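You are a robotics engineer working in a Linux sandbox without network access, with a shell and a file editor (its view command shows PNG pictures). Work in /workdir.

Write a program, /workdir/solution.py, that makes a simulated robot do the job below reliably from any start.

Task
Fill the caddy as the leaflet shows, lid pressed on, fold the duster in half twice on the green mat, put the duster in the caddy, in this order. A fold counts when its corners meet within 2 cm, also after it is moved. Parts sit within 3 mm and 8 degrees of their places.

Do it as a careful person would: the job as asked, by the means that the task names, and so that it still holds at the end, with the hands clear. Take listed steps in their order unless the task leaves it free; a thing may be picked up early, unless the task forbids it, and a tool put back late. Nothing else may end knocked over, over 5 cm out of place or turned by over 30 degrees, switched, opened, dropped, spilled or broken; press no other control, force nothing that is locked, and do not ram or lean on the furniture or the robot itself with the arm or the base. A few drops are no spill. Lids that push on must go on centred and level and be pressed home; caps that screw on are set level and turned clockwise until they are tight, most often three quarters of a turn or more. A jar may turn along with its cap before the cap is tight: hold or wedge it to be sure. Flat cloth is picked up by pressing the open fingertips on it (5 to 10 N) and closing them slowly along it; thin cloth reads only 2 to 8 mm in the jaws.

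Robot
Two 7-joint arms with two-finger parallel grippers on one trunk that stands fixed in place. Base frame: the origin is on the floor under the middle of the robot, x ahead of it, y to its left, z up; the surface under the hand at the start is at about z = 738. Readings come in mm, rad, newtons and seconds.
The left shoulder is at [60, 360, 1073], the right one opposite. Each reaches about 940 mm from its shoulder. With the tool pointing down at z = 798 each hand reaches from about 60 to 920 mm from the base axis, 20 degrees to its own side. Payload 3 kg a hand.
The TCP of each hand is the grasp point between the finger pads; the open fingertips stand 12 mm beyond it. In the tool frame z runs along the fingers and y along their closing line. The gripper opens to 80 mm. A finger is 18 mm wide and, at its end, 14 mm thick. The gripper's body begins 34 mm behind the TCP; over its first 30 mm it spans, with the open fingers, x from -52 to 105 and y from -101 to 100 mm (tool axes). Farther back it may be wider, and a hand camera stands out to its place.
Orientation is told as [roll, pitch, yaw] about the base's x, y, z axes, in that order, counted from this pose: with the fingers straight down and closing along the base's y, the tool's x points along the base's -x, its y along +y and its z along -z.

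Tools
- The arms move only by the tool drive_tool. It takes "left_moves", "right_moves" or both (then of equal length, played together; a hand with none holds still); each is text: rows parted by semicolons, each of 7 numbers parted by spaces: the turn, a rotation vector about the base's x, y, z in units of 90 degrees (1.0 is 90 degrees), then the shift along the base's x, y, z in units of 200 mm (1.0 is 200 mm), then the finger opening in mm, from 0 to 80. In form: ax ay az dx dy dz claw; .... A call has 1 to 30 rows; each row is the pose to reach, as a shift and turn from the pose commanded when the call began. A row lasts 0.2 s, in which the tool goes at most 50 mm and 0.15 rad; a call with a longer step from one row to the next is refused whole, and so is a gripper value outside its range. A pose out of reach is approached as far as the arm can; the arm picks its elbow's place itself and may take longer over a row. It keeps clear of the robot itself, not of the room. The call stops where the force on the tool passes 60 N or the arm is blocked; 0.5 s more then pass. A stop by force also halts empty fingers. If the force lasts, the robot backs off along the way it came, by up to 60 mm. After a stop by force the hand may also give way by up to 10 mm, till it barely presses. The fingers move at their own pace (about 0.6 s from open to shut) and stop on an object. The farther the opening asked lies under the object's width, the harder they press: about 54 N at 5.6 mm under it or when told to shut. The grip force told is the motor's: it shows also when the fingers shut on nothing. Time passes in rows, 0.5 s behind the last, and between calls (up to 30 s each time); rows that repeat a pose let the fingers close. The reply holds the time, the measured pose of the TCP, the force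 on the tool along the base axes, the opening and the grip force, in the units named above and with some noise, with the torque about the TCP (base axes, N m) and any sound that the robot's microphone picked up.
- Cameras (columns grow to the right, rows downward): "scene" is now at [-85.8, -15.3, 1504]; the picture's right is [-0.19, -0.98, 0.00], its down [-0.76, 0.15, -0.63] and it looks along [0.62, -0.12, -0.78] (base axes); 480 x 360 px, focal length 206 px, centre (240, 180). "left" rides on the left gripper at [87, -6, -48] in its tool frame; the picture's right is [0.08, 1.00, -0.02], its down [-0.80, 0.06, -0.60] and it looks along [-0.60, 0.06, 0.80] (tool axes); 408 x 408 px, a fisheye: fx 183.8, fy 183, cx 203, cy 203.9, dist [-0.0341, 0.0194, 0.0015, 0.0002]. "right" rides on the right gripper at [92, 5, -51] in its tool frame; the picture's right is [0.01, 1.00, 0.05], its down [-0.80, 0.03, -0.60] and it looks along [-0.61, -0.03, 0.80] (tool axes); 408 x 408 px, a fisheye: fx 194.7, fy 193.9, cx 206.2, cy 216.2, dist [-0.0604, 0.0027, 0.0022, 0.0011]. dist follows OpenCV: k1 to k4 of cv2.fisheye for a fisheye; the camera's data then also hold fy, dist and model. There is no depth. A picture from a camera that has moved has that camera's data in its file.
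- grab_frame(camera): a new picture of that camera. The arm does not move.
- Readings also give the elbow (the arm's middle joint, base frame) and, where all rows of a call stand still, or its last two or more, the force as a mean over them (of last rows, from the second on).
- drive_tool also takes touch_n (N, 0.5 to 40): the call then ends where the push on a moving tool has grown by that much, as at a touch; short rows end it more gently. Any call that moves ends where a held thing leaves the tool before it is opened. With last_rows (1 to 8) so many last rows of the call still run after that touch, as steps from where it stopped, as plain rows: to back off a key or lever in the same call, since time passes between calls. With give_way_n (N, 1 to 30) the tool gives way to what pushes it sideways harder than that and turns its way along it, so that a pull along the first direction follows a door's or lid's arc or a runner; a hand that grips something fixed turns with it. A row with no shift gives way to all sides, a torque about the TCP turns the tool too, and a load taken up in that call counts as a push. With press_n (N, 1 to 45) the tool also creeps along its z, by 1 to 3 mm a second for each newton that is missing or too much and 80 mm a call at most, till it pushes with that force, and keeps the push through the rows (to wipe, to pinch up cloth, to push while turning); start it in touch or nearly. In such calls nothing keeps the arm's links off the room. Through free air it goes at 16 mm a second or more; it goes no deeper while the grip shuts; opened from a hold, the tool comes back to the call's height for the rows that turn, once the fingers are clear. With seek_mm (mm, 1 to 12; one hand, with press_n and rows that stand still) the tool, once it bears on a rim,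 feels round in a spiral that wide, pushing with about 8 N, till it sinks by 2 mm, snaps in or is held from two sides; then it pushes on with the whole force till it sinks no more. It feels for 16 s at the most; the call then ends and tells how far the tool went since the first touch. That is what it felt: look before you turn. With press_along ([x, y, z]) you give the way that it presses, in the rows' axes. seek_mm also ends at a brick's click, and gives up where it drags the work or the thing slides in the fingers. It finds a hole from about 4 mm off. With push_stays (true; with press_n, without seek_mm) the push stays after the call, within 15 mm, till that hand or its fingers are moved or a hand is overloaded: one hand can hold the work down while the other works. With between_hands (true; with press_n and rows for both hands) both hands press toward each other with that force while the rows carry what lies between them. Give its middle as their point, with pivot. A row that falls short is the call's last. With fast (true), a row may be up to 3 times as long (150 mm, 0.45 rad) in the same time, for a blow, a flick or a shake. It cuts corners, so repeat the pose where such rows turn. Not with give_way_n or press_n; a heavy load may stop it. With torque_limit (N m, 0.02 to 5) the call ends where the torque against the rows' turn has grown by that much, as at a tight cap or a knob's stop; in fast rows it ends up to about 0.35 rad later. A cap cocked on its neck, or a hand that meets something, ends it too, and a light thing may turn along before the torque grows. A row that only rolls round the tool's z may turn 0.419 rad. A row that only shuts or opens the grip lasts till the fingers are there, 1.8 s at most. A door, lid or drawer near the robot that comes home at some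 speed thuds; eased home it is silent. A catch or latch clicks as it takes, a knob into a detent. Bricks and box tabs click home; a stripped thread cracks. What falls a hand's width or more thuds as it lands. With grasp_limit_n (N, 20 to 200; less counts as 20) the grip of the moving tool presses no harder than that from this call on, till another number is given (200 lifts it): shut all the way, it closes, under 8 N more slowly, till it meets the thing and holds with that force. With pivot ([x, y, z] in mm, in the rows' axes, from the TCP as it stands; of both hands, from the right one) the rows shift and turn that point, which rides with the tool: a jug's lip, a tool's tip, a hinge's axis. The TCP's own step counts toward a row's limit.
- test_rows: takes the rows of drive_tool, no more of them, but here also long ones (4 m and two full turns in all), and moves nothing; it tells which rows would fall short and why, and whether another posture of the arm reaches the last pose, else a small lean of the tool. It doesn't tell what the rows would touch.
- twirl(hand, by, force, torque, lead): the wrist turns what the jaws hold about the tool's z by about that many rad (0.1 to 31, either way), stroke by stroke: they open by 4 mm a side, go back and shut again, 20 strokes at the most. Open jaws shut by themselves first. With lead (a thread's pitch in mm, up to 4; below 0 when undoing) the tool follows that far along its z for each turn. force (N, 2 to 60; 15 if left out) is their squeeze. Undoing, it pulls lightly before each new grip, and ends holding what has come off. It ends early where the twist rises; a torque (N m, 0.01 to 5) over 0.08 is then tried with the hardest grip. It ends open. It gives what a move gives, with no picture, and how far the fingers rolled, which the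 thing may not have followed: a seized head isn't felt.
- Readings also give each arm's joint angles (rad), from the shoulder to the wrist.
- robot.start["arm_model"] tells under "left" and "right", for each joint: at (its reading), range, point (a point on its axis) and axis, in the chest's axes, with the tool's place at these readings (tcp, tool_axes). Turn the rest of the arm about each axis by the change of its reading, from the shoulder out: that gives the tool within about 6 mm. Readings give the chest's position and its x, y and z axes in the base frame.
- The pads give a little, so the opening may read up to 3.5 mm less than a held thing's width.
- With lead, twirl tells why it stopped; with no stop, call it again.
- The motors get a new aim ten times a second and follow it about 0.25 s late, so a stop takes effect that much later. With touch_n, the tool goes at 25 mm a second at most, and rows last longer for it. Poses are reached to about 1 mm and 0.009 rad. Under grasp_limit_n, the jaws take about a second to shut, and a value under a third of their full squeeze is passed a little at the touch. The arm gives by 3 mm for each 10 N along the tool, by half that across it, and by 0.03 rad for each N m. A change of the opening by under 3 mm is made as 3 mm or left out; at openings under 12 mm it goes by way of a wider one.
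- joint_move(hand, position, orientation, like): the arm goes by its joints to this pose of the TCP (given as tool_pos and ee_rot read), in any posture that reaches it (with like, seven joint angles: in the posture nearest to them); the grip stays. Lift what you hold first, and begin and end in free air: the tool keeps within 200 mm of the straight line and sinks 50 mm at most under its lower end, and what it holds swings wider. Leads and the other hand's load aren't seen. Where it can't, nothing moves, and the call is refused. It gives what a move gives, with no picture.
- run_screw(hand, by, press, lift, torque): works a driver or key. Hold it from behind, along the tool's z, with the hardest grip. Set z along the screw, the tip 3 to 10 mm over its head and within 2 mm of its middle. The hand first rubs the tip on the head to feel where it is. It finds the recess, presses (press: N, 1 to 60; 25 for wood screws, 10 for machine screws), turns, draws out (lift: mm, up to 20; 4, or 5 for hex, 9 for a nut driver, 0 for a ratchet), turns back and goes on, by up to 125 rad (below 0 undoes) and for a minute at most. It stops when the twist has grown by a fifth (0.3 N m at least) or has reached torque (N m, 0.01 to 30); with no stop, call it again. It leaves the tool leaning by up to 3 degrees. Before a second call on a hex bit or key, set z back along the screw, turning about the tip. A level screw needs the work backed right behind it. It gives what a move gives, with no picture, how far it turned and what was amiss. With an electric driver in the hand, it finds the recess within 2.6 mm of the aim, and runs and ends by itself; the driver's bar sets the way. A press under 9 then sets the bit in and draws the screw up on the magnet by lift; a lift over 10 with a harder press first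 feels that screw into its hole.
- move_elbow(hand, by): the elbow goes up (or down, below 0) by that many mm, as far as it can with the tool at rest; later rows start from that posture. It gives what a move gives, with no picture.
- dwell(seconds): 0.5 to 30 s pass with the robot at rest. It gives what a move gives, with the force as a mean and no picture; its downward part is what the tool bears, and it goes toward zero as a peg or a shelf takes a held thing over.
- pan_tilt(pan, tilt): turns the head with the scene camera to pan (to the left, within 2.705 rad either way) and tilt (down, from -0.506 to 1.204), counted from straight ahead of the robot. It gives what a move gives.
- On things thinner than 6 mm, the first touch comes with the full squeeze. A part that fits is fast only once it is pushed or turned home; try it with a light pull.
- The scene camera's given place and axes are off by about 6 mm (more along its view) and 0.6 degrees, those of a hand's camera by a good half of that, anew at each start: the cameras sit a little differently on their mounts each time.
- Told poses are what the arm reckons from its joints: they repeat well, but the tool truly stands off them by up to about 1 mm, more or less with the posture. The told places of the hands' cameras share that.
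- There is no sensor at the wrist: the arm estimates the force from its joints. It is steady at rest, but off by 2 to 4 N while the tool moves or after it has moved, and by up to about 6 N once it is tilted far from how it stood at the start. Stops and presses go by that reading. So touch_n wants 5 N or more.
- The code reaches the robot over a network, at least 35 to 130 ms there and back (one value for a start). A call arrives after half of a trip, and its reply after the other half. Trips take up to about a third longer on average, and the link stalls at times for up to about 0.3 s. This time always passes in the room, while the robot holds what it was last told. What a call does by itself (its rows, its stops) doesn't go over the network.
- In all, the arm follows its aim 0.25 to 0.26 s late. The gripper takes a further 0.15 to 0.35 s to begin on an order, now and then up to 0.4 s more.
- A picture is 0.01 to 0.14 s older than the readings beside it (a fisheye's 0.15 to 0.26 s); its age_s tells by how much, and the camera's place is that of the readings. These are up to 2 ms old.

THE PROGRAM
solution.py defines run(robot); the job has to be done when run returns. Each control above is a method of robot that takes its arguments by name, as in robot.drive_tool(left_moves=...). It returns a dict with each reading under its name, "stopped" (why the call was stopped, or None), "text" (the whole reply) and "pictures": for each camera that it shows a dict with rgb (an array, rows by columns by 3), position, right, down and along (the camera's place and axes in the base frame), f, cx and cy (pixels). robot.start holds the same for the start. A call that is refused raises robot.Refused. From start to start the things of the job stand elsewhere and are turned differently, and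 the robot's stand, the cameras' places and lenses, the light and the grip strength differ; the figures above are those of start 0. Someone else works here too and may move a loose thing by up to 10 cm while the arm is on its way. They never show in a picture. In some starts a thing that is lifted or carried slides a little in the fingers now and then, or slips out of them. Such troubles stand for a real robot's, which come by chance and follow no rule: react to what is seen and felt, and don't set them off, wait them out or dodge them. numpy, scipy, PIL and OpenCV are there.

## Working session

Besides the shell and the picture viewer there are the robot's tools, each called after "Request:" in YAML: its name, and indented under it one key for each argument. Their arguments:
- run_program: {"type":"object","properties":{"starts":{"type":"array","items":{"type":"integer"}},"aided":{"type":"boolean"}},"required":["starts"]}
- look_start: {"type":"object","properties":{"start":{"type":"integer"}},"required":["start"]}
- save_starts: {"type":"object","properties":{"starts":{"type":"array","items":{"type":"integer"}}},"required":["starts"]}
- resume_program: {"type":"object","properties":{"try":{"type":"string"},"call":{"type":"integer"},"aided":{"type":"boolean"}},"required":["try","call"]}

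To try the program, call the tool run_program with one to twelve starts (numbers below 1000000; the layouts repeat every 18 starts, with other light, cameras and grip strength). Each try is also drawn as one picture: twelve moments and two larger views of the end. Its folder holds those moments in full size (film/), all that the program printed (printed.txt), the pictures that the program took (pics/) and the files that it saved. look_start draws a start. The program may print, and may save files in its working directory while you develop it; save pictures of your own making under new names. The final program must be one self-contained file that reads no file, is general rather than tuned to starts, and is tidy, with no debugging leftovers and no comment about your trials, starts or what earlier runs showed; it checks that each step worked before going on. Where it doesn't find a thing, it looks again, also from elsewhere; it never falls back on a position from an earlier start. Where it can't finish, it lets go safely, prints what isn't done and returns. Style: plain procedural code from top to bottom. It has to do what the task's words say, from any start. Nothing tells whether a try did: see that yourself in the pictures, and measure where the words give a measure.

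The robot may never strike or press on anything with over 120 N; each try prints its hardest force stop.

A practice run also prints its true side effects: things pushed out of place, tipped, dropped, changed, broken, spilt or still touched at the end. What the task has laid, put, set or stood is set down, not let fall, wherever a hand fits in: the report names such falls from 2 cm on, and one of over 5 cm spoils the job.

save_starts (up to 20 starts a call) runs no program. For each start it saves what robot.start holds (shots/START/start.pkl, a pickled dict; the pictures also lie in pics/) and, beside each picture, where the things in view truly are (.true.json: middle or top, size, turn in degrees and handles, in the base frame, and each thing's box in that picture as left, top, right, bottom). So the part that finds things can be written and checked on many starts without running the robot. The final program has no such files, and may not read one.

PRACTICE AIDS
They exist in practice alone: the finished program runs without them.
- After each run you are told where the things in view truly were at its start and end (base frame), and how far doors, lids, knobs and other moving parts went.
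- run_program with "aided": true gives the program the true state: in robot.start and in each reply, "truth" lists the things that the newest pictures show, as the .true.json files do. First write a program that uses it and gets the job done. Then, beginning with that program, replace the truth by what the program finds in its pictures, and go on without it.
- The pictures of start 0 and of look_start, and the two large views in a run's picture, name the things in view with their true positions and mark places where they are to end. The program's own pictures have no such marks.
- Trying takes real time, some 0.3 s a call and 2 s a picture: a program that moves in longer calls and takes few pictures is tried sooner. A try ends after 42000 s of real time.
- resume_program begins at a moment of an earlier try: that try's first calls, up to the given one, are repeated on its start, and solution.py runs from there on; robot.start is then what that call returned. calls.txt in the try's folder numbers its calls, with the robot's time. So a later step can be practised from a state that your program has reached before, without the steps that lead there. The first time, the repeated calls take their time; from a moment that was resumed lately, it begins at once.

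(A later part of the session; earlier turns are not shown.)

```bash
cd /workdir && cat src/c_vision.py src/d_survey.py
```

```text
# ---------------------------------------------------------------- pictures

def take_picture(hand):
    """A picture from a hand camera, with its place, its axes and its tint against the mat's."""
    picture = dict(job.robot.grab_frame(camera=hand)["pictures"][hand])
    picture.update(tcp=position(hand), tool=tool_axes(hand))
    picture.update(corrected_camera(picture, job.camera_error[hand]))
    shade = np.log(cv2.GaussianBlur(picture["rgb"].astype(np.float32), (0, 0), 0.7) + 8)
    picture["tint"] = shade[..., [0, 2]] - shade[..., [1]]
    if hand not in job.mat_tint:
        grid = level_grid(above(position(hand), 0), 350, 8)
        tints = sample(picture, grid, "tint")[in_view(picture, grid) & (sample(picture, grid)[..., 1] > 35)]
        greenness = -tints[:, 0] - 0.3 * tints[:, 1]
        job.mat_tint[hand] = np.median(tints[greenness > np.percentile(greenness, 92) - 0.08], axis=0)
    picture["tint"] -= job.mat_tint[hand]
    return picture


def corrected_camera(picture, error):
    """The camera's place and axes after a shift and a turn (rad), both in tool axes."""
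    axes = np.array([picture["right"], picture["down"], picture["along"]], float)
    return {"place": np.array(picture["position"], float) + picture["tool"] @ error[:3],
            "axes": Rotation.from_rotvec(picture["tool"] @ error[3:]).apply(axes)}


def project(picture, points):
    """Pixels (column, row) of points."""
    local = (points - picture["place"]) @ picture["axes"].T
    radius = np.hypot(local[..., 0], local[..., 1]) + 1e-9
    angle = np.minimum(np.arctan2(radius, local[..., 2]), 1.5)
    scale = angle * np.polyval([*picture["dist"][::-1], 1.0], angle ** 2) / radius
    return local[..., :2] * scale[..., None] * [picture["f"], picture["fy"]] + [picture["cx"], picture["cy"]]


def in_view(picture, points):
    """Which points lie in the lens's circle and are not hidden by the hand."""
    size = np.array(picture["rgb"].shape[1::-1])
    local = (points - picture["place"]) @ picture["tool"]
    inside = np.linalg.norm(project(picture, points) - size / 2, axis=-1) < 0.475 * size.min()
    return inside & (-local[..., 0] < 1.12 * local[..., 2])


def level_grid(centre, half, cell):
    """A square of level points round centre; the first index runs along x, the second along y."""
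    steps = np.arange(-round(half / cell), round(half / cell) + 1) * cell
    x, y = np.meshgrid(centre[0] + steps, centre[1] + steps, indexing="ij")
    return np.stack([x, y, np.full_like(x, centre[2])], -1)


def sample(picture, grid, layer="rgb"):
    """What the picture shows at a grid of points."""
    pixels = project(picture, grid).astype(np.float32)
    return cv2.remap(picture[layer].astype(np.float32), pixels[..., 0], pixels[..., 1], cv2.INTER_LINEAR)


def is_mat(tint):
    return (tint[..., 0] < 0.09) & (np.abs(tint[..., 1]) < 0.16)


def is_warm(tint):
    return (tint[..., 0] > 0.14) & (tint[..., 0] - tint[..., 1] > 0.35)


def yellowness(tint):
    return -tint[..., 1] * (tint[..., 0] > 0.14)


def redness(tint):
    return tint[..., 0] + 0.6 * np.minimum(tint[..., 1], 0)


def largest_patch(mask):
    labels, count = ndimage.label(mask)
    return labels == 1 + np.bincount(labels.ravel())[1:].argmax() if count else mask


def peak(score):
    return np.unravel_index(score.argmax(), score.shape)


def correlate(image, kernel):
    return cv2.filter2D(image.astype(np.float32), -1, kernel.astype(np.float32))


def circle_scores(picture, grid, radii):
    """For each radius, how clear (0 to 1) a level circle is round each point of the grid."""
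    cell = grid[1, 0, 0] - grid[0, 0, 0]
    view = cv2.GaussianBlur(np.log(sample(picture, grid) + 12), (0, 0), max(0.75 / cell, 0.6))
    slope = np.gradient(view, axis=0) + 1j * np.gradient(view, axis=1)
    edges = in_view(picture, grid) * (slope ** 2).sum(-1) / ((np.abs(slope) ** 2).sum(-1) + 0.002 * cell)
    offsets = level_grid(np.zeros(3), max(radii) + 4 * cell, cell) @ [1, 1j, 0]
    scores = []
    for radius in radii:
        ring = np.exp(-((np.abs(offsets) - radius) / max(cell, 0.7)) ** 2)
        ring = ring / ring.sum() * np.exp(2j * np.angle(offsets))
        scores.append(correlate(edges.real, ring.real) + correlate(edges.imag, ring.imag))
    return np.array(scores)


def find_circle(picture, near, radius, within, slack=0.19):
    """The centre of a level circle of about this radius at the height of near, or None."""
    grid = level_grid(near, within + 1.2 * radius + 4, 0.5)
    scores = circle_scores(picture, grid, np.arange((1 - slack) * radius, (1 + slack) * radius, 0.5))
    scores *= np.linalg.norm(grid - near, axis=-1) <= within
    if scores.max() < 0.55:
        return None
    size, i, j = peak(scores)
    window = np.s_[i - 2:i + 3, j - 2:j + 3]
    weight = np.maximum(scores[size][window] - 0.85 * scores.max(), 0)[..., None]
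    return (grid[window] * weight).sum((0, 1)) / weight.sum()


# ---------------------------------------------------------------- the work place

def survey():
    """Look over the whole mat with both hand cameras, from other places each time, and map it."""
    job.surveys += 1
    pictures = []
    lift_hands(200)
    unwind()
    for x, y, spread, pitch in ((690, -160, 230, -8), (690, 150, 250, -8), (560, 60, 230, 0), (470, -70, 350, 15)):
        middle = above((x, y), 380) + 30 * heading(110 * job.surveys)
        poses = {hand: (middle + [0, spread * SIDE[hand], 0], facing(0, pitch)) for hand in HANDS}
        move(poses, step=45, hold=1, grip=80)
        pictures += [take_picture(hand) for hand in HANDS]
    park(*HANDS)
    unwind(0.7)
    map_work_place(pictures)
    return pictures


def lift_hands(height):
    """Raise the hands to at least this height; an arm that is folded up or stretched out can only rise aslant."""
    for hand, slant in product(HANDS, (0, 0.5, -0.5)):
        rise = job.table + height - position(hand)[2]
        if rise > 20:
            go(hand, position(hand) + rise * (UP + slant * heading(bearing(position(hand) - SHOULDER[hand]))))


def park(*hands):
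    move({hand: (above((470, 50 + 470 * SIDE[hand]), 370), facing(0)) for hand in hands}, step=45)


def unwind(limit=1.3):
    """Bring an empty arm whose elbow or wrist has swung round back to its plain posture."""
    for hand in HANDS:
        for x, y in ((600, 300), (520, 400), (660, 420)):
            if np.abs(job.readings[hand + "_joint angles"])[[2, 4]].max() > limit:
                log('wound', hand, np.array(job.readings[hand + "_joint angles"]))
                lift_hands(370)
                park(*HANDS)
                place = above((x, y * SIDE[hand]), 370).tolist()
                with suppress(job.robot.Refused):
                    job.readings.update(job.robot.joint_move(hand=hand, position=place, orientation=[0, 0, 0],
                                                             like=[0, 0, 0, 2.1, 0, 1, 0]))
                log('unwound', hand, np.array(job.readings[hand + "_joint angles"]))


def open_spot(near, room):
    """A spot of bare mat near a place, with this much room round it if there is."""
    space = np.minimum(ndimage.distance_transform_edt(job.free) * CELL, room)
    return above(job.grid[peak(space - 0.15 * np.linalg.norm(job.grid - above(near, 0), axis=-1))], 0)


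def feel_table():
    """Find the height of the mat by touch."""
    pictures = survey()
    travel("right", above(open_spot(BETWEEN_HANDS, 130), TIP + 35), facing(0), grip=0)
    if not touch_down("right", 75):
        raise Setback("the mat was not felt")
    job.table = position("right")[2] - TIP
    shift(["right"], 110 * UP, grip=80)
    map_work_place(pictures)


def map_work_place(pictures):
    """Find the mat, its free part, the caddy, the duster, the loose parts and what else is in the way."""
    grid = job.grid = level_grid(above((650, -50), 0), 750, CELL)
    views = [(in_view(picture, grid), sample(picture, grid, "tint")) for picture in pictures]
    looks = np.maximum(sum(seen for seen, _ in views), 1)
    free = sum(seen & is_mat(tint) for seen, tint in views) > 0
    free = job.free = largest_patch(ndimage.binary_opening(free, iterations=2))
    if free.sum() * CELL ** 2 < 350 ** 2:
        raise Setback("the green mat is not in view")
    corners = cv2.boxPoints(cv2.minAreaRect(grid[free][:, :2].astype(np.float32)))
    job.mat = np.array([above(corner, 0) for corner in corners])
    taken = ~free & (depth_inside(job.mat, grid) > 12) & np.any([seen for seen, _ in views], axis=0)

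    warmth = np.min([np.where(seen, tint[..., 0], 1) for seen, tint in views], axis=0)
    caddy = rough_caddy(grid, free, taken * np.minimum(warmth, 0.4))
    job.caddy, job.guesses = job.caddy or caddy, {"caddy": caddy.centre}
    near_mat = ndimage.distance_transform_edt(~free) * CELL < 25
    in_caddy = depth_inside(caddy_outline(), grid) > -15
    likely = taken & (near_mat | in_caddy)
    for name in ("tin", "lid"):
        level = grid + height_of(name) * UP
        rings = sum(circle_scores(picture, level, [job.scale * RADIUS[name]])[0] for picture in pictures)
        yellow = sum(in_view(picture, level) * yellowness(sample(picture, level, "tint")).clip(0, 0.3)
                     for picture in pictures)
        yellow = np.minimum(ndimage.uniform_filter(yellow / looks, 7), 0.18)
        job.guesses[name] = best_places(grid, likely * yellow * rings / (looks + 0.5))
    level = grid + HEIGHT["brush"] / 2 * UP
    red = sum(in_view(picture, level) * redness(sample(picture, level, "tint")) for picture in pictures) / looks
    red = ndimage.gaussian_filter(red, 1.2) - 0.5 * ndimage.gaussian_filter(red, 8)
    job.guesses["brush"] = best_places(grid, likely * red)

    warm = sum(seen & is_warm(tint) for seen, tint in views) / looks > 0.6
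    duster = largest_patch(ndimage.binary_opening(ndimage.binary_closing(taken & warm & ~in_caddy), iterations=2))
    job.things = {"duster": grid[::2, ::2][duster[::2, ::2]] + HEIGHT["duster"] * UP}
    taken &= ~in_caddy & ~ndimage.binary_dilation(duster, iterations=3)
    bulky = ndimage.binary_opening(taken, iterations=18)
    bulky = ndimage.binary_dilation(bulky, iterations=18, mask=ndimage.binary_opening(taken, iterations=2))
    inward = ndimage.distance_transform_edt(bulky) * CELL
    job.things["others"] = (grid + np.minimum(40 + 3 * inward, TALL)[..., None] * UP)[::3, ::3][bulky[::3, ::3]]
    small = ndimage.binary_opening(taken & ~bulky)
    job.things["parts"] = grid[::2, ::2][small[::2, ::2]] + HEIGHT["tin"] * UP
    sideways = max(job.mat[1] - job.mat[0], job.mat[2] - job.mat[1], key=lambda edge: abs(unit(edge)[1]))
    sideways = sideways * np.sign(sideways @ (job.caddy.centre - job.mat.mean(0)))
    beyond = (grid - job.mat.mean(0) - sideways / 2) @ unit(sideways)
    fence = grid[::4, ::4][((abs(beyond - 62) < 6) & (depth_inside(job.mat, grid) > -70))[::4, ::4]]
    job.things["beside the mat"] = np.concatenate([fence + height * UP for height in range(20, 221, 40)])


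def depth_inside(outline, points):
    """How far points lie inside a convex outline; below zero outside."""
    depths = []
    for corner, following in zip(outline, np.roll(outline, -1, axis=0)):
        normal = unit(np.cross(UP, following - corner))
        depths.append((points - corner) @ normal * np.sign((outline.mean(0) - corner) @ normal))
    return np.min(depths, axis=0)


def rectangle(centre, yaw, length, width):
    return np.array([centre + a * length / 2 * heading(yaw) + b * width / 2 * heading(yaw + 90)
                     for a, b in ((1, 1), (-1, 1), (-1, -1), (1, -1))])


def best_places(grid, score, count=3):
    """The highest peaks of a score, best first."""
    places = []
    for _ in range(count):
        places.append(grid[peak(score)])
        score = np.where(np.linalg.norm(grid - places[-1], axis=-1) < 60, -1, score)
    return places


def rough_caddy(grid, free, warmth):
    """Middle and yaw of the caddy, as the best wood-coloured rectangle of its size with mat round it."""
    offsets = level_grid(np.zeros(3), 230, CELL)
    best = (-np.inf,)
    for yaw in range(-90, 90, 4):
        depth = depth_inside(rectangle(np.zeros(3), yaw, *CADDY_SIZE), offsets)
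        inside, rim = np.clip(depth + 15, 0, 25), np.clip(20 - abs(depth + 20), 0, None)
        score = correlate(free, rim / rim.sum()) + correlate(8 * warmth - 4 * free, inside / inside.sum())
        if score.max() > best[0]:
            best = (score.max(), grid[peak(score)], yaw)
    return SimpleNamespace(centre=best[1], yaw=best[2])


def caddy_outline():
    return rectangle(job.caddy.centre, job.caddy.yaw, *(job.scale * np.array(CADDY_SIZE)))


def tray_outline():
    return rectangle(caddy_place("tray"), job.caddy.yaw, job.scale * CADDY_SIZE[1], job.scale * CADDY_SIZE[1])


def caddy_place(name, height=0.0):
    ahead, left = job.scale * np.array(IN_CADDY[name])
    return above(job.caddy.centre + ahead * heading(job.caddy.yaw) + left * heading(job.caddy.yaw + 90), height)


def height_of(name):
    return job.scale * HEIGHT[name]


def forget(place, radius):
    """Take a part off the map of what is in the way."""
    for name in ("parts", "duster"):
        points = job.things[name]
        job.things[name] = points[np.linalg.norm(points[:, :2] - place[:2], axis=1) > radius]


# ---------------------------------------------------------------- keeping clear

def ground(points):
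    """Height of the caddy's surface at these places; zero on the mat."""
    tray = depth_inside(tray_outline(), points)
    return np.select([tray > 9, tray > -3, depth_inside(caddy_outline(), points) > 0],
                     [height_of("tray"), height_of("wall"), height_of("block")], 0.0)


def obstacles():
    """Points on the tops of all things that a hand could meet."""
    grid = level_grid(above(job.caddy.centre, 0), 200, 8).reshape(-1, 3)
    stowed = [level_grid(caddy_place(seat, height), radius, radius / 2).reshape(-1, 3)
              for seat, (radius, top) in job.stowed.items() for height in np.arange(top, 25, -20)]
    return np.concatenate([(grid + ground(grid)[:, None] * UP)[ground(grid) > 0], *job.things.values(), *stowed])


def hand_boxes(grip, load=None):
    """Fingertips, fingers, body, camera, wrist and load as (low, high) corners in tool axes."""
    carried = [[load.points.min(0).clip(max=-12), load.points.max(0)]] if load else []
    return np.array([[[-9, -grip / 2 - 14, -12], [9, grip / 2 + 14, TIP]],
                     [[-13, -grip / 2 - 40, -34], [13, grip / 2 + 40, -12]],
                     [[-45, -101, -120], [40, 101, -34]],
                     [[40, -28, -80], [108, 28, -33]],
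                     [[-60, -60, -280], [60, 60, -120]]] + carried)


def clearance(point, axes, boxes, points):
    """Least distance of points from the boxes of a hand at a pose; below zero inside."""
    local = (points - point) @ axes
    local = local[(np.abs(local[:, :2]) < 150).all(1)]
    gaps = np.abs(local[:, None] - boxes.mean(1)) - (boxes[:, 1] - boxes[:, 0]) / 2
    return gaps.max(-1).min(initial=100)


def ranked_poses(hand, choices, grip, load=None):
    """The (point, axes) of choices (point, axes, drawback) that the hand can take, best first."""
    points, boxes, ranked = obstacles(), hand_boxes(grip, load), []
    yaw_now = tilt_and_yaw(hand, position(hand), tool_axes(hand))[1]
    for point, axes, drawback in choices:
        spare = reach_left(hand, point, axes)
        room = clearance(point, axes, boxes, points) if spare > 5 else -np.inf
        if room > -6:
            turn = abs(tilt_and_yaw(hand, point, axes)[1] - yaw_now)
            ranked.append((3 * min(room, 20) + min(spare, 50) - 0.1 * turn - drawback, point, axes))
    return [entry[1:] for entry in sorted(ranked, key=lambda entry: -entry[0])]


def route(hand, point, axes):
    """Stops that lead up, across and down to a pose; a load is carried as low as can be."""
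    load = job.load.get(hand)
    points, boxes, heights = obstacles(), hand_boxes(opening(hand), load), []
    rows = rows_through([{hand: (point, axes)}], 24 if load else 38)[hand]
    way = [(position(hand), tool_axes(hand))] + [row[:2] for row in rows]
    for place, place_axes in way:
        height = 14 - (load.points @ place_axes[2]).min() if load else max(place[2] - job.table, 100)
        while height < 380 and clearance(above(place, height), place_axes, boxes, points) < 16:
            height += 6
        heights.append(height)
    heights = ndimage.maximum_filter1d(heights, 3 if load else 5)
    stops = [{hand: (above(place, height), place_axes)} for (place, place_axes), height in zip(way, heights)]
    return stops + [{hand: (point, axes)}]


def travel(hand, point, axes, **options):
    arrive(*route(hand, point, axes), step=25 if hand in job.load else 40, **options)


def travel_to_best(hand, poses, back=0.0, **options):
    """Go to the first of the poses that the arm can get to, or that far above it; give the pose."""
    if not job.load:
        unwind(1.6)
    for _ in range(10):
        if not poses:
            break
        point, axes = poses[0]
        if in_reach(*route(hand, point + back * UP, axes), {hand: (point, axes)}):
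            travel(hand, point + back * UP, axes, **options)
            return point, axes
        poses = sorted(poses[1:], key=lambda pose: np.sum(pose[1] * axes) > 2.85)  # unlike poses first
    raise Setback(f"a place is out of the {hand} hand's reach")
```

```bash
cd /workdir && cat src/e_parts.py
```

```text
# ---------------------------------------------------------------- close looks

def viewpoints(hand, place, distance, aside=0):
    """Poses that show a place to the hand camera from above, or as nearly so as reach and room allow."""
    choices = []
    inward = heading(bearing(SHOULDER[hand] - place))
    for (short, pitch), yaw in product(((0, 10), (0, 25), (50, 10), (50, 30), (100, -10)), range(0, 360, 15)):
        eye, axes = place + aside + distance * UP + short * inward, facing(yaw, pitch)
        sight = unit(place - eye) @ axes
        if sight @ CAMERA_AXIS > 0.77 and -sight[0] < 0.8 * sight[2]:
            choices.append((eye - axes @ CAMERA, axes, 1.5 * short + 2 * abs(pitch - 10)))
    return ranked_poses(hand, choices, 80, job.load.get(hand))


def look_at(hand, place, distance=115, aside=0):
    travel_to_best(hand, viewpoints(hand, place, distance, aside), hold=1)
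    return take_picture(hand)


def take_turn(place):
    """The right hand wherever it reaches with ease, else the nearer one; the other makes way."""
    right_reaches = apart(place, SHOULDER["right"]) < max(740, apart(place, SHOULDER["left"]))
    unwind()
    park("left" if right_reaches else "right")
    return "right" if right_reaches else "left"


def close_looks(guesses, height, distance):
    """Look down on one guess after the other; give the hand, its picture and the point at that height each time."""
    for guess in guesses:
        hand, near = take_turn(guess), above(guess, ground(guess) + height)
        try:
            picture = look_at(hand, near, distance)
        except Setback:
            continue
        yield hand, picture, near


def follow_caddy(expected, found):
    """Put the caddy where a point of it was found, and give that point; if it was not, search the mat for the caddy."""
    if found is None:
        survey()
        job.caddy.centre = job.guesses["caddy"]
        raise Setback("the caddy is not where it was expected")
    job.caddy.centre = above(job.caddy.centre + found - expected, 0)
    return found


def sight_seat(name, distance=115):
    """Look down on the recess or the hole; give its middle."""
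    expected = caddy_place(name, height_of("block"))
    picture = look_at("right", expected, distance)
    return follow_caddy(expected, find_circle(picture, expected, job.scale * RADIUS[name], distance / 3))


def measure_caddy():
    """Find the caddy's recess and hole, and from them its place, its yaw and the size of the things."""
    for last in (False, True):
        try:
            recess = sight_seat("recess", 150)
            break
        except Setback:
            job.caddy.yaw += 180
            if last:
                raise
    expected = caddy_place("hole", height_of("block"))
    picture = look_at("right", (recess + expected) / 2, 150)
    recess = find_circle(picture, recess, job.scale * RADIUS["recess"], 15)
    hole = find_circle(picture, expected, job.scale * RADIUS["hole"], 30)
    if recess is None or hole is None:
        raise Setback("the caddy's hole was not found")
    job.scale = apart(recess, hole) / apart(IN_CADDY["recess"], IN_CADDY["hole"])
    job.caddy.yaw = bearing(recess - hole) - 90
    job.caddy.centre = above(job.caddy.centre + recess - caddy_place("recess"), 0)


def calibrate_camera():
    """See the recess and the hole from several sides, and work out how the right camera sits on its hand."""
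    names = ("recess", "hole")
    seats = np.array([caddy_place(name, height_of("block")) for name in names])
    sightings = []
    for seat, turn, distance in ((0, 0, 110), (1, 0, 110), (1, 150, 110), (0, 150, 110), (0, 150, 230), (0, 0, 230)):
        wanted = facing(bearing(seats[0] - SHOULDER["right"]) + turn)
        poses = viewpoints("right", seats[seat], distance)
        travel_to_best("right", sorted(poses, key=lambda pose: -round(np.sum(pose[1] * wanted), 2)), hold=1)
        picture = take_picture("right")
        for index, name in enumerate(names):
            found = find_circle(picture, seats[index], job.scale * RADIUS[name], 18)
            if found is not None:
                sightings.append((picture, index, project(picture, found)))

    def misfits(values):
        places = seats + np.c_[values[6:].reshape(2, 2), [0, 0]]
        pixels = [project({**picture, **corrected_camera(picture, values[:6])}, places[index]) - pixel
                  for picture, index, pixel in sightings]
        return np.concatenate([*pixels, 0.5 * values[:6] / [3, 3, 3, 0.005, 0.005, 0.005]])

    fit = least_squares(misfits, np.zeros(10), loss="soft_l1")
    log('calib', len(sightings), fit.x[:3], np.degrees(fit.x[3:6]), np.abs(fit.fun).max())
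    if len(sightings) < 7 or np.percentile(np.abs(fit.fun), 85) > 1.5:
        raise Setback("the views of the caddy do not agree")
    job.camera_error["right"] = fit.x[:6]


def find_caddy():
    job.caddy = None
    feel_table()
    measure_caddy()
    calibrate_camera()
    measure_caddy()


# ---------------------------------------------------------------- picking up and setting down

def lowest_grasp(axes, grip):
    """Height of the TCP at which the fingertips just clear what lies under them."""
    return 1.5 + np.abs(axes[2]) @ [9, grip / 2 + 14, TIP]


def grasp(hand, point, axes, width, extent):
    """Come down gently round a part, whose outer points are extent, and shut the fingers on it."""
    if go(hand, point, axes, step=5, touch_n=8) and position(hand)[2] > point[2] + 3:
        raise Setback("the fingers met something on their way down")
    work_fingers([hand], [0, 0], grasp_limit_n=200)
    job.load[hand] = SimpleNamespace(width=width, axes=axes, points=(extent - position(hand)) @ axes)
    check_hold(hand)


def holds(hand):
    return hand in job.load and abs(opening(hand) - job.load[hand].width) < 7


def check_hold(hand):
    if not holds(hand):
        raise Setback("the fingers do not hold the part")


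def let_go(hand, wider=20):
    job.load.pop(hand, None)
    work_fingers([hand], [min(opening(hand) + wider, 80)] * 2)


def set_down(hand, spot, turns=range(0, 360, 20), pitch=0):
    """Lay what the hand holds on the mat, tipped by pitch and turned by one of the angles, the first if it can."""
    load = job.load[hand]
    axes = turned(load.axes[:, 1], pitch) @ load.axes
    point = above(spot, -(load.points @ axes[2]).min())
    choices = [(point, turned(UP, turn) @ axes, 3 * rank) for rank, turn in enumerate(turns)]
    travel_to_best(hand, ranked_poses(hand, choices, 80), back=8)
    check_hold(hand)
    touch_down(hand, 10)
    let_go(hand)
    shift([hand], 110 * UP)


def fit_in(point, axes, depth, push, hops=()):
    """Lower the held part into its seat, which it enters by that depth, and push it in; give what is left to go.

    If it lands on the rim, it is tried that many hops aside, or without any it feels its way in."""
    for hop in (0, *hops):
        go_exactly("right", point + hop + (depth + 12) * UP, axes)
        check_hold("right")
        touch_down("right", depth + 20)
        log('touched', position("right") - point, force("right"))
        if position("right")[2] < point[2] + 0.6 * depth:
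            break
        if not hops:
            work_fingers(["right"], [0] * 3, press_n=12, press_along=[0, 0, -1], seek_mm=5)
            log('sought', position("right") - point)
    press_down("right", push)
    log('pressed', position("right") - point, force("right"), opening("right"))
    return position("right")[2] - point[2]


# ---------------------------------------------------------------- the tin and its lid

def find_round(name, picture, near, within):
    """The middle of the top of the tin or the lid, or None; only the lid has a label with dark letters."""
    found = find_circle(picture, near, job.scale * RADIUS[name], within, 0.13)
    if found is None or is_warm(sample(picture, level_grid(found, 12, 1), "tint")).mean() < 0.5:
        return None
    darkest, usual = np.percentile(sample(picture, level_grid(found, 11, 1))[..., 0] + 8, [6, 50])
    if (darkest < 0.77 * usual) != (name == "lid"):
        return None
    return find_circle(picture, found, job.scale * RADIUS["label"], 5, 0.1) if name == "lid" else found


def yellowness_at(picture, point):
    return np.median(yellowness(sample(picture, level_grid(point, 7, 1), "tint")))


def find_lying_tin(picture, near):
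    """The middle and the axis of the tin if it lies on its side, and how yellow its band is; else None."""
    grid, radius = level_grid(near, 70, 1), job.scale * RADIUS["tin"]
    yellow = yellowness(sample(picture, grid, "tint")) * in_view(picture, grid)
    band = grid[largest_patch(ndimage.binary_opening(yellow > max(0.5 * np.percentile(yellow, 99), 0.2), iterations=2))]
    if len(band) < radius ** 2 or np.abs(band - near).max() > 68:
        return None
    middle = band.mean(0)
    across, along, _ = np.linalg.svd(band - middle, full_matrices=False)[2]
    log('band', len(band), np.ptp(band @ across), np.ptp(band @ along), yellowness_at(picture, middle))
    if abs(np.ptp(band @ across) - 2 * radius) > 12 or abs(np.ptp(band @ along) - 0.8 * radius) > 8:
        return None
    return above(middle, ground(middle) + radius), along, yellowness_at(picture, middle)


def rim(name, middle, axis=UP):
    """Points round the rim of the tin or the lid."""
    spoke = job.scale * RADIUS[name] * unit(np.cross(axis, [1, 1, 1]))
    return np.array([middle + turned(axis, angle) @ spoke for angle in range(0, 360, 20)])


def right_tin(hand, middle, along, band):
    """Stand the lying tin up on the open mat; if it can't be taken from its open end, lay it handy there."""
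    forget(middle, 55)
    spot, radius, half = open_spot(BETWEEN_HANDS, 130), job.scale * RADIUS["tin"], height_of("tin") / 2
    extent = np.concatenate([rim("tin", middle + end * half * along, along) for end in (-1, 1)])
    for turn in (0, 180):
        axes = facing(bearing(along) + turn, -8)
        roomy = clearance(middle, axes, hand_boxes(80), obstacles()) > 4 and reach_left(hand, middle, axes) > 5
        if roomy and in_reach(*route(hand, middle, axes)):
            travel(hand, middle + 20 * UP, axes, grip=80, hold=1)
            if yellowness_at(take_picture(hand), middle + half * axes[:, 0]) > 0.55 * band:
                grasp(hand, middle, axes, 2 * radius, extent)
                return set_down(hand, spot, pitch=62)
    choices = [(middle + rise * UP, facing(bearing(along) + turn, pitch), pitch - 3 * rise)
               for turn, rise in ((90, 15), (270, 15), (0, 5), (180, 5)) for pitch in (0, 20, 35)]
    point, axes = travel_to_best(hand, ranked_poses(hand, choices, 70), back=35, grip=70)
    grasp(hand, point, axes, 2 * (half if abs(axes[:, 1] @ along) > 0.5 else radius), extent)
    handy = bearing(spot - SHOULDER["right"]) - bearing(along) + np.array([0, 180, 20, 200, -20, 160])
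    return set_down(hand, spot, handy)


def pick_round(name, guesses):
    """Take the tin or the lid in the upright right hand, bringing it nearer first if need be.

    Gives the middle of its underside in tool axes."""
    for hand, picture, near in close_looks(guesses, height_of(name), 115):
        top = find_round(name, picture, near, 40)
        if top is not None:
            break
        lying = find_lying_tin(picture, near) if name == "tin" else None
        if lying:
            right_tin(hand, *lying)
            raise Setback("the tin had fallen on its side")
    else:
        raise Setback(f"the {name} was not found")
    forget(top, 45)
    upright = hand == "right" and apart(top, SHOULDER[hand]) < 780
    foot, choices = top - height_of(name) * UP, []
    slants = [(0, 0)] if upright else [(pitch, 0) for pitch in range(-20, 41, 10)] + [(43, 6), (43, 11)]
    for (pitch, short), yaw in product(slants, bearing(SHOULDER[hand] - top) + np.arange(0, 360, 15)):
        axes = facing(yaw, pitch)
        point = foot + short * heading(yaw) + max(0.85 * height_of(name), lowest_grasp(axes, 80)) * UP
        choices.append((point, axes, 2 * abs(pitch) + 5 * short))
    point, axes = travel_to_best(hand, ranked_poses(hand, choices, 80), back=25, grip=80)
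    grasp(hand, point, axes, 2 * job.scale * RADIUS[name], rim(name, foot))
    if upright:
        return (foot - position(hand)) @ tool_axes(hand) * [1, 0, 1]
    spot = open_spot(BETWEEN_HANDS, 110)
    set_down(hand, spot)
    return pick_round(name, [spot])


def upright_choices(seat, foot):
    """Poses of the upright hand that bring a point, given in tool axes, to a seat."""
    return [(seat - facing(yaw) @ foot, facing(yaw), 0) for yaw in job.caddy.yaw + np.arange(0, 360, 15)]


def put_round(name, seat, depth, push):
    """Fetch the tin or the lid and fit its underside to a seat, which it enters by that depth."""
    poses = ranked_poses("right", upright_choices(seat, pick_round(name, job.guesses[name])), 70)
    fit_in(*travel_to_best("right", poses, back=depth + 20), depth, push)
    let_go("right", 14)
    shift(["right"], 50 * UP)


def top_in_recess(name, aside=0):
    """The middle of the top of the tin or the lid if it is seen over the recess, from that far aside; else None."""
    top = caddy_place("recess", height_of("recess") + height_of("closed tin" if name == "lid" else "tin"))
    return find_round(name, look_at("right", top, aside=aside * heading(job.caddy.yaw + 90)), top, 35)


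def tin_is_seated():
    """Whether the tin stands upright at the height that the recess gives it."""
    straight = top_in_recess("tin")
    aslant = None if straight is None else top_in_recess("tin", 80)
    log('tin seen', straight is not None and straight - caddy_place("recess"), aslant is not None and aslant - straight)
    return aslant is not None and apart(aslant, straight) < 3.6 and apart(straight, caddy_place("recess")) < 20


def seat_tin():
    """Stand the tin in the caddy's recess."""
    survey()
    if not tin_is_seated():
        if apart(job.guesses["tin"][0], caddy_place("recess")) < 45:
            pick_round("tin", job.guesses["tin"])
            set_down("right", open_spot(BETWEEN_HANDS, 110))
            survey()
        floor = above(sight_seat("recess", 125), height_of("recess"))
        put_round("tin", floor, height_of("block") - height_of("recess"), 12)
        if not tin_is_seated():
            raise Setback("the tin does not stand in its recess")
    job.stowed["recess"] = (job.scale * RADIUS["lid"], height_of("recess") + height_of("tin") - 3)


def set_lid():
    """Set the lid on the tin."""
    survey()
    top = follow_caddy(caddy_place("recess"), top_in_recess("tin"))
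    overlap = height_of("tin") + height_of("lid") - height_of("closed tin")
    put_round("lid", top - overlap * UP, overlap, 20)


def close_tin():
    """Put the lid on the tin and press it home."""
    if top_in_recess("lid") is None:
        set_lid()
    top = top_in_recess("lid")
    if top is None:
        raise Setback("the lid does not lie on the tin")
    choices = [(top - facing(yaw, pitch) @ [-pitch / 2, 0, TIP], facing(yaw, pitch), 0.4 * pitch)
               for yaw, pitch in product(range(0, 360, 15), (0, 16))]
    point, axes = travel_to_best("right", ranked_poses("right", choices, 0), back=14, grip=0, hold=2)
    touch_down("right", 18)
    press_down("right", 40)
    proud = position("right")[2] - point[2]
    log('lid proud', proud, force("right"))
    shift(["right"], 30 * UP)
    work_fingers(["right"], [80, 80])
    if proud < -2.5:
        raise Setback("the lid does not lie on the tin")
    if proud > 2.5:
        foot = top + (proud - height_of("lid")) * UP
        grasp("right", foot + lowest_grasp(axes, 80) * UP, axes, 2 * job.scale * RADIUS["lid"], rim("lid", foot))
        raise Setback("the lid did not go home")


# ---------------------------------------------------------------- the brush

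def find_brush(picture, near):
    """The end of the red handle and the level direction from it to the bristles, or None."""
    grid = level_grid(near, 120, 1)
    red = redness(sample(picture, grid, "tint")) * in_view(picture, grid)
    threshold = np.percentile(red, [75, 99.3]) @ [0.35, 0.65]
    handle = grid[largest_patch(ndimage.binary_opening(red > threshold, iterations=2))]
    if len(handle) < 700:
        return None
    along = np.linalg.svd(handle - handle.mean(0), full_matrices=False)[2][0]
    spread = (handle - handle.mean(0)) @ along
    if abs(np.ptp(spread) / (job.scale * HANDLE_LENGTH) - 1) > 0.15:
        return None
    along *= -np.sign(spread.min() + spread.max())  # the handle thickens toward the bristles
    return handle.mean(0) - 0.543 * job.scale * HANDLE_LENGTH * along, along


def slanted_grasp(place, yaw):
    """The grasp of a lying brush from which a quarter turn of the hand stands it on its handle."""
    axes = facing(yaw, 43)
    return above(place, ground(place) + lowest_grasp(axes, 50)), axes


def pick_brush(guesses, turned_round=False):
    """Take the brush aslant in the right hand, laying it handy first if need be.

    Gives its handle's end and its direction in tool axes."""
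    width, length = height_of("brush"), job.scale * BRUSH_LENGTH
    for hand, picture, near in close_looks(guesses, width / 2, 135):
        found = find_brush(picture, near)
        if found:
            break
    else:
        raise Setback("the brush was not found")
    end, along = found
    for share in np.linspace(0, 1, 9):
        forget(end + share * length * along, 24)
    extent = np.concatenate([rectangle(end + length / 2 * along + side * width / 2 * UP, bearing(along), length, width)
                             for side in (-1, 1)])
    slanted = slanted_grasp(end + 0.7 * length * along, bearing(along))
    if hand == "right" and ranked_poses(hand, [(*slanted, 0)], 62) and in_reach(*route(hand, *slanted)):
        with suppress(Setback):
            travel(hand, slanted[0] + 25 * UP, slanted[1], grip=50)
    if np.linalg.norm(slanted[0] + 25 * UP - position("right")) < 5:
        grasp(hand, *slanted, width, extent)
        return ((end - width / 6 * UP - position(hand)) @ tool_axes(hand) * [1, 0, 1],
                unit(along + 0.035 * UP) @ slanted[1])
    if turned_round:
        raise Setback("the brush does not lie handy")

    middle, choices = end + 0.57 * length * along, []
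    for turn in (0, 180):
        for pitch, roll in ((0, 0), (20, 0), (35, 0), (-15, 0), (0, 12), (0, -12), (20, 12), (20, -12)):
            axes = facing(bearing(along) + turn, pitch, roll)
            choices.append((above(middle, ground(middle) + lowest_grasp(axes, 45)), axes, abs(pitch) + 4 * abs(roll)))
    grasp(hand, *travel_to_best(hand, ranked_poses(hand, choices, 45), back=25, grip=45), width, extent)
    spot = open_spot(BETWEEN_HANDS, 130)
    yaws = bearing(spot - SHOULDER["right"]) + np.array([80, 60, 100, 120, 40, 140, 160, -60, -80])
    handy = [yaw - bearing(along) for yaw in yaws if ranked_poses("right", [(*slanted_grasp(spot, yaw), 0)], 80)]
    set_down(hand, spot, handy)
    return pick_brush([spot], True)


def brush_stands():
    """Whether the red handle is seen to rise from the caddy's hole."""
    hole, picture = caddy_place("hole", height_of("block")), look_at("right", caddy_place("recess"), 230)
    across = unit(np.cross(hole - picture["place"], UP))
    lines = np.array([[hole + height * UP + side * across for side in range(-30, 31)] for height in (15, 22, 30)])
    warmth = np.percentile(sample(picture, lines, "tint")[..., 0], [45, 88], axis=1)
    log('brush stands', warmth)
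    return warmth[1].min() > 0.55 and (warmth[1] - warmth[0]).min() > 0.2


def set_brush():
    """Put the brush's handle into the caddy's hole."""
    survey()
    hole = sight_seat("hole")
    end, along = pick_brush(job.guesses["brush"])
    lying = tool_axes("right") @ along
    upright = turned(np.cross(lying, UP), np.degrees(np.arccos(lying[2]))) @ tool_axes("right")
    floor, depth = above(hole, height_of("hole")), height_of("block") - height_of("hole")
    choices = [(floor - turned(UP, turn) @ upright @ end, turned(UP, turn) @ upright, 0) for turn in range(0, 360, 10)]
    if shift(["right"], 22 * UP, step=8):
        raise Setback("the brush slipped")
    point, axes = travel_to_best("right", ranked_poses("right", choices, 40), back=depth + 20, hold=1)
    seen = find_circle(take_picture("right"), hole, job.scale * RADIUS["hole"], 15)
    log('brush', tt('wax brush'), hole, seen is not None and seen - hole, bearing(axes[:, 2]) - job.caddy.yaw, np.array(job.readings['right_joint angles']))
    if seen is None or apart(seen, hole) > 5:
        raise Setback("the caddy's hole is not where it was")
    hops = [size * heading(bearing(axes[:, 2]) + turn)
            for size, step in ((1.5, 90), (3, 60), (5.5, 180)) for turn in range(0, 360, step)]
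    if fit_in(point, axes, depth, 12, hops) > 0.65 * depth:
        raise Setback("the brush did not enter its hole")
    let_go("right")
    shift(["right"], 50 * UP, step=15)
    lift_hands(240)


def stand_brush():
    """Stand the brush on its handle in the caddy's hole."""
    if not brush_stands():
        set_brush()
        if not brush_stands():
            raise Setback("the brush does not stand in its hole")
    job.stowed["hole"] = (14, height_of("hole") + job.scale * BRUSH_LENGTH)
```

```bash
cd /workdir && cat src/f_cloth.py
```

```text
# ---------------------------------------------------------------- seeing the duster

def choose_bench():
    """Choose the stretch of the mat's front edge behind which the duster is folded."""
    middle = job.mat.mean(0)
    front = min((job.mat + np.roll(job.mat, 1, axis=0)) / 2, key=lambda side: unit(side - middle)[0])
    job.ahead = bearing(middle - front)
    left = heading(job.ahead + 90)

    def merit(spot):
        reach = max(apart(spot + 290 * heading(job.ahead) + 135 * SIDE[hand] * left, SHOULDER[hand]) for hand in HANDS)
        return 2 * min(np.abs((caddy_outline() - spot) @ left).min(), 260) - reach

    job.edge = max((front + offset * left for offset in range(-240, 241, 10)), key=merit)
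    picture, offsets, fits = look_at("right", bench(10), 200), np.arange(-25, 25.1, 0.5), []
    for ahead in job.ahead + np.arange(-4, 4.1, 0.25):
        line = job.edge + np.arange(-150, 151, 2)[:, None] * heading(ahead + 90)
        grid = line + offsets[:, None, None] * heading(ahead)
        shade = np.median(np.log(sample(picture, grid) + 8), axis=1)
        change = np.linalg.norm(ndimage.gaussian_filter1d(shade, 2, axis=0, order=1), axis=1)
        fits.append((change.max(), offsets[change.argmax()], ahead))
    log('edge', np.array(max(fits)) * [100, 1, 1] - [0, 0, job.ahead])
    _, offset, job.ahead = max(fits)
    job.edge = bench(offset)


def bench(ahead, left=0.0, height=0.0):
    """A point told from the middle of the chosen stretch of the mat's front edge."""
    return above(job.edge + ahead * heading(job.ahead) + left * heading(job.ahead + 90), height)


def trace_duster(picture, near):
    """The duster's shape on a grid round a place, or None if it is not in the picture."""
    grid = level_grid(near, 280, 1)
    tint, seen = sample(picture, grid, "tint"), in_view(picture, grid)
    on_mat = np.minimum(depth_inside(job.mat, grid), -35 - depth_inside(caddy_outline(), grid))
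    rough = largest_patch(ndimage.binary_opening(is_warm(tint) & seen & (on_mat > -10), iterations=3))
    if rough.sum() < 90 ** 2:
        return None
    warmth, hue, away = tint[..., 0], tint[..., 0] - tint[..., 1], ndimage.distance_transform_edt(~rough)
    mask = np.where(on_mat > 10, (warmth > 0.5 * np.median(warmth[rough])) & (away < 25),
                    (hue > 0.5 * np.median(hue[rough])) & (away < 8))
    mask = ndimage.binary_fill_holes(largest_patch(ndimage.binary_opening(mask)))
    cells = cv2.findContours(mask.astype(np.uint8), cv2.RETR_EXTERNAL, cv2.CHAIN_APPROX_NONE)[0][0][:, 0, ::-1]
    outline = grid[tuple(cells.T)]
    centre, _, yaw = cv2.minAreaRect(outline[:, :2].astype(np.float32))
    yaw = job.ahead + wrap(4 * (yaw - job.ahead)) / 4
    return SimpleNamespace(grid=grid, mask=mask, outline=outline, area=int(mask.sum()), centre=above(centre, 0),
                           yaw=yaw, depth=np.ptp(outline @ heading(yaw)), width=np.ptp(outline @ heading(yaw + 90)),
                           corners=outer_corners(outline, yaw), eye=picture["place"],
                           whole=not (mask & ~ndimage.binary_erosion(seen, iterations=4)).any())


def see_duster(near, height=330):
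    """Look down on the duster; if it is not near this place, search the mat for it."""
    for rise, back in ((height, 0), (380, 45), (380, 0), (430, 45)):
        hand, choices = take_turn(near), []
        for (turn, pitch), short in product(((0, 10), (0, 5), (-90 * SIDE[hand], 14), (180, 14)), (0, 40, 80, 160)):
            eye = above(near, rise) - short * heading(job.ahead) - back * heading(job.ahead + turn)
            axes = facing(job.ahead + turn, pitch)
            choices.append((eye - axes @ CAMERA, axes, 0.3 * abs(turn) + short - 4 * pitch))
        travel_to_best(hand, ranked_poses(hand, choices, 80), hold=1, grip=80)
        duster = trace_duster(take_picture(hand), above(near, 3))
        if duster and (duster.whole or rise > 400) and apart(duster.centre, near) < 90:
            job.things["duster"] = np.empty((0, 3))
            return duster
        if duster:
            near = duster.centre
        else:
            survey()
            near = job.things["duster"].mean(0) if len(job.things["duster"]) else bench(MIDDLE)
    raise Setback("the duster was not found")


def outer_corners(outline, yaw):
    """The outline's four corners as they lie on the bench: far left, near left, near right, far right."""
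    reaches = [outline @ heading(yaw + angle) for angle in (45, 135, 225, 315)]
    return np.array([outline[reach > reach.max() - 2].mean(0) for reach in reaches])


def measure_corners(duster):
    """Put the duster's corners where they are seen from straight above, at the heights that follow from both views."""
    for index, aslant in enumerate(duster.corners):
        view = trace_duster(look_at("right", aslant, 230), aslant)
        if view is None:
            raise Setback("the duster is no longer where it was")
        corner = outer_corners(view.outline, duster.yaw)[index]
        rays = np.array([view.eye - corner, aslant - duster.eye])
        duster.corners[index] = corner + np.linalg.lstsq(rays.T, aslant - corner, rcond=None)[0][0] * rays[0]
    return duster


def far_corner(hand, near):
    """The duster's far corner on this hand's side, as its camera sees it near a place."""
    grid = level_grid(near, 45, 1)
    tint = sample(take_picture(hand), grid, "tint")
    if is_warm(tint).sum() < 15 ** 2:
        raise Setback("a corner of the duster was not seen")
    cloth = ndimage.binary_opening(tint[..., 0] > 0.5 * np.median(tint[is_warm(tint)][:, 0]))
    return outer_corners(grid[largest_patch(cloth)], job.ahead)[0 if hand == "left" else 3]


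def corner_faults(duster):
    """How far the outline stays from making a right angle at each corner."""
    faults = []
    for index, corner in enumerate(outer_corners(duster.outline, duster.yaw)):
        sides = np.array([heading(duster.yaw + 90 * index), heading(duster.yaw + 90 * index + 90)])
        spread = duster.outline[np.linalg.norm(duster.outline - corner, axis=1) < 70] @ sides.T
        faults.append(np.linalg.norm(spread - spread.max(0), axis=1).min())
    return np.array(faults)


# ---------------------------------------------------------------- handling cloth

def slide_duster(start, yaw, turn, *goals):
    """Press the open fingers on the duster, turn them, and slide them to each goal."""
    hand = take_turn(start)
    if yaw is None:
        yaw = bearing(start - SHOULDER[hand]) - 45 * SIDE[hand] - turn / 2
    axes = easy_way_round(hand, start, yaw, turn)
    travel(hand, above(start, 65), axes, grip=70)
    touch_down(hand, 57)
    height = position(hand)[2] - job.table
    move(*({hand: (above(goal, height), turned(UP, turn) @ axes)} for goal in goals), step=20, press_n=5)
    shift([hand], 70 * UP)


def inner_places(duster, margin):
    """The places that lie this far inside the outline, or nearly as far as any."""
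    depth = ndimage.distance_transform_edt(duster.mask)
    return duster.grid[depth > min(margin, 0.8 * depth.max())]


def line_up(duster, turn):
    """Turn the duster and slide it to the middle of the bench; give its new shape.

    Where there is room for both hands on it, they keep it from twisting."""
    cloth, part = inner_places(duster, 40), turn if abs(turn) < 110 else turn / 2
    middle, yaw = cloth[np.linalg.norm(cloth - cloth.mean(0), axis=1).argmin()], -part / 2
    spread = (cloth - middle)[np.abs((cloth - middle) @ heading(yaw)) < 2] @ heading(yaw + 90)
    span = 2 * min(spread.max(), -spread.min())
    log('line up', round(turn), round(span))
    if span < 185:
        lengthwise = duster.yaw + 90 * (duster.depth > duster.width)
        slide_duster(middle, lengthwise if part == turn else None, turn, bench(MIDDLE))
        return see_duster(bench(MIDDLE))
    hover(side_by_side(middle, yaw, span, 0), 18, 30)
    move(*(side_by_side(above(middle + share * (bench(MIDDLE) - middle), 18), yaw + share * part, span, 0)
           for share in np.linspace(-0.25, 1, 21).clip(0)), step=20, press_n=6)
    shift(HANDS, 70 * UP)
    duster = see_duster(bench(MIDDLE))
    trace('turned', round(duster.area / DUSTER ** 2, 2), pics=[])
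    return duster if part == turn else line_up(duster, part)


def holds_cloth(hand):
    return 0.7 < opening(hand) < 15


def carry(*stops, **options):
    """Move hands that hold the duster."""
    arrive(*stops, **options)
    if not all(holds_cloth(hand) for hand in stops[0]):
        raise Setback("the duster slipped out of a hand")


def hover(poses, height, grip):
    """Bring the hands from the sides to this height over {hand: (place, axes)}."""
    unwind()
    outward = heading(job.ahead + 90)
    stops = [{hand: (above(place + aside * SIDE[hand] * outward, height + rise), axes)
              for hand, (place, axes) in poses.items()} for aside, rise in ((70, 130), (0, 45), (0, 0))]
    arrive(*stops[:2], step=45, grip=grip)
    arrive(stops[2], step=25)


def pinch(hands, grip):
    """Press the open fingertips on the cloth under them and shut them; tell whether they hold it."""
    work_fingers(hands, [grip] * 5 + [0] * 4, press_n=10, grasp_limit_n=45)
    trace('pinched', grip, *[opening(h) for h in hands], pics=hands)
    return all(holds_cloth(hand) for hand in hands)


def let_cloth_go(hands, grip):
    """Open the fingers while they bear lightly on the cloth, which smooths out the pinch, and lift them."""
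    work_fingers(hands, [0] * 3 + [grip] * 2, press_n=5)
    shift(hands, 70 * UP)


def hold_across(ahead, height, span, lean=0.0, hands=HANDS):
    """Poses of the hands on a line along the table's edge, cameras outward, leaning ahead by lean."""
    return side_by_side(bench(ahead, 0, height), job.ahead, span, lean, hands)


def side_by_side(middle, yaw, span, lean, hands=HANDS):
    """Poses of the hands across the direction yaw, leaning that way; close together, they also lean apart."""
    across, pitch = heading(yaw + 90), -12 if 0 < span < 150 else 0
    return {hand: (middle + SIDE[hand] * span / 2 * across, turned(across, lean) @ facing(yaw - 90 * SIDE[hand], pitch))
            for hand in hands}


def jut_out(front, inward, overhang):
    """Slide the duster until a point of its rim, from which it lies inward, juts over the table's edge."""
    slide_duster(front + 90 * heading(inward), inward, wrap(job.ahead - inward), bench(90 - overhang))


def take_by_faces(hands, span, overhang, leans, thickness):
    """Scoop up the cloth that juts over the table's edge and grip it; tell whether each hand holds this thickness."""
    def jaws(before, height, grip=80):
        """Poses with the tip of the lower pad that far before the edge, and at that height."""
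        offset = turned(heading(job.ahead + 90), -lean) @ (grip / 2 * heading(job.ahead) + TIP * UP)
        return side_by_side(bench(-before, 0, height) + offset, job.ahead, span, -lean, hands)

    unwind()
    arrive(hold_across(250, 200, 2 * span, 0, hands), hold_across(150, 100, span, 0, hands), grip=80)
    for lean in leans:
        for hand in hands:
            with suppress(job.robot.Refused):  # a low elbow spares the wrist, which bends only so far outward
                job.readings.update(job.robot.move_elbow(hand=hand, by=-90 if lean == leans[0] else -30))
        low = max(9 - 80 * np.sin(np.radians(lean)), -7 - overhang)
        approach = [hold_across(0, 90, span, -lean, hands), jaws(60, 18), jaws(overhang + 3, low), jaws(8, low)]
        scoop = [jaws(overhang / 2, -3), jaws(4.5, 4.5)]
        if in_reach(*approach, *scoop):
            break
    arrive(*approach, step=15, hold=1)
    trace('under', pics=hands[:1])
    arrive(*scoop, step=3, hold=1)
    for hand in hands:
        rows = [(*jaws(4, 4.5, grip)[hand], grip) for grip in np.repeat((64, 48, 32, 16, 0, 0), 3)]
        drive({hand: rows}, grasp_limit_n=45)
    trace('scooped', lean, *[opening(h) for h in hands], *[np.array(job.readings[h + '_joint angles']) for h in hands], pics=hands)
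    if all(holds_cloth(hand) and opening(hand) > thickness for hand in hands):
        return True
    move(jaws(17, -2, 60), jaws(62, 54, 60), step=10, grip=60)
    return False


def lay_flap(hands, way):
    """Open the fingers on an edge that they hold upright, and tip it over this way as they leave."""
    work_fingers(hands, [22] * 2)
    move(*({hand: (position(hand) + ahead * way + rise * UP, tool_axes(hand)) for hand in hands}
           for ahead, rise in ((20, 2), (40, 22), (40, 90))), step=12)


# ---------------------------------------------------------------- spreading the duster

def drape(duster):
    """Slide most of the duster over the table's edge, where it falls open, and back; give its new shape."""
    cloth = inner_places(duster, 38)
    offsets = cloth - cloth.mean(0)
    start = cloth[(offsets @ heading(job.ahead) - np.abs(offsets @ heading(job.ahead + 90))).argmax()]
    slide_duster(start, job.ahead, 0, bench(150), *[bench(28)] * 5, bench(MIDDLE + 110))
    return see_duster(bench(MIDDLE))


def trail(hand):
    """Pinch up the cloth under the hand, lift it high and trail it over the bench, which undoes folds."""
    if pinch([hand], PINCH):
        way = (above(position(hand), 400), bench(-35, 0, 400), bench(-35, 0, 190), bench(40, 0, 50),
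               bench(MIDDLE + 110, 0, 19))
        carry(*({hand: (point, tool_axes(hand))} for point in way))
    let_cloth_go([hand], PINCH)


def draw_out(duster):
    """Trail the duster by its top layer at a long side; give its new shape."""
    outward = heading(duster.yaw + (180 if duster.width > duster.depth else 90))
    cloth = inner_places(duster, 20)
    offsets = cloth - cloth.mean(0)
    place = cloth[(offsets @ outward - np.abs(offsets @ np.cross(outward, UP))).argmax()]
    hand = take_turn(place)
    travel(hand, above(place, 50), easy_way_round(hand, place, bearing(outward)), grip=PINCH)
    go(hand, above(place, 20))
    trail(hand)
    return see_duster(bench(MIDDLE))


def open_out(duster):
    """Let one side after the other fall open until the whole duster shows; give its shape."""
    areas = []
    for count in range(24):
        if areas and duster.area > 0.95 * DUSTER ** 2 and corner_faults(duster).max() < 24:
            return duster
        areas.append(duster.area)
        if len(areas) > 4 and duster.area < min(0.75 * DUSTER ** 2, 1.1 * areas[-5]):
            duster, areas = draw_out(duster), []
            trace('drawn out', round(duster.area / DUSTER ** 2, 2), pics=[])
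        askew = duster.yaw - job.ahead if duster.area > 0.6 * DUSTER ** 2 else 0
        duster = drape(line_up(duster, wrap((90 if count % 2 else 180) - askew)))
        trace('draped', round(duster.area / DUSTER ** 2, 2), np.array([duster.depth, duster.width, corner_faults(duster).max()]).round(), pics=[])
    raise Setback("the duster did not fall open")


def pull_diagonal(ends, length):
    """Press on the duster at a left and a right corner, and draw them apart to this length."""
    ways = {hand: SIDE[hand] * heading(bearing(ends[0] - ends[1])) for hand in HANDS}
    hover({hand: (end - 55 * ways[hand], facing(bearing(-ways[hand]))) for hand, end in zip(HANDS, ends)}, 18, 30)
    pulls = [0] * 4 + list(np.linspace(0, 4 + 0.5 * (length - apart(*ends)), 6))
    rows = {hand: [(position(hand) + pull * ways[hand], tool_axes(hand), 30) for pull in pulls] for hand in HANDS}
    drive(rows, press_n=6)
    shift(HANDS, 70 * UP)


def pull_square(duster):
    """Draw the open duster's diagonals out until its sides are taut and at right angles; give its shape."""
    for leeway in (6, 7, 8, 9, 10, 12, 14):
        if abs(duster.yaw - job.ahead) > 12 or apart(duster.centre, bench(MIDDLE)) > 40:
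            duster = line_up(duster, job.ahead - duster.yaw)
        corners = measure_corners(duster).corners
        sides = [apart(corners[index], corners[index - 1]) for index in range(4)]
        short, long = sorted((corners[[0, 2]], corners[[1, 3]]), key=lambda ends: apart(*ends))
        trace('measured', np.round(sides), round(apart(*long) - apart(*short)), pics=[])
        if apart(*long) - apart(*short) > leeway or np.ptp(sides) > leeway + 4:
            pull_diagonal(short, np.sqrt(2) * np.mean(sorted(sides)[2:]))
            duster = see_duster(bench(MIDDLE))
        else:
            return duster
    raise Setback("the duster does not lie flat")


def lay_out(duster):
    """Pull the open duster square, and turn its flattest corner to the far right, to end on top; give its shape."""
    duster = pull_square(duster)
    lowest = (duster.corners[:, 2] - [0, 0, 0, 2]).argmin()
    log('heights', duster.corners[:, 2] - job.table)
    return duster if lowest == 3 else pull_square(line_up(duster, wrap(job.ahead + 270 - 90 * lowest - duster.yaw)))
```

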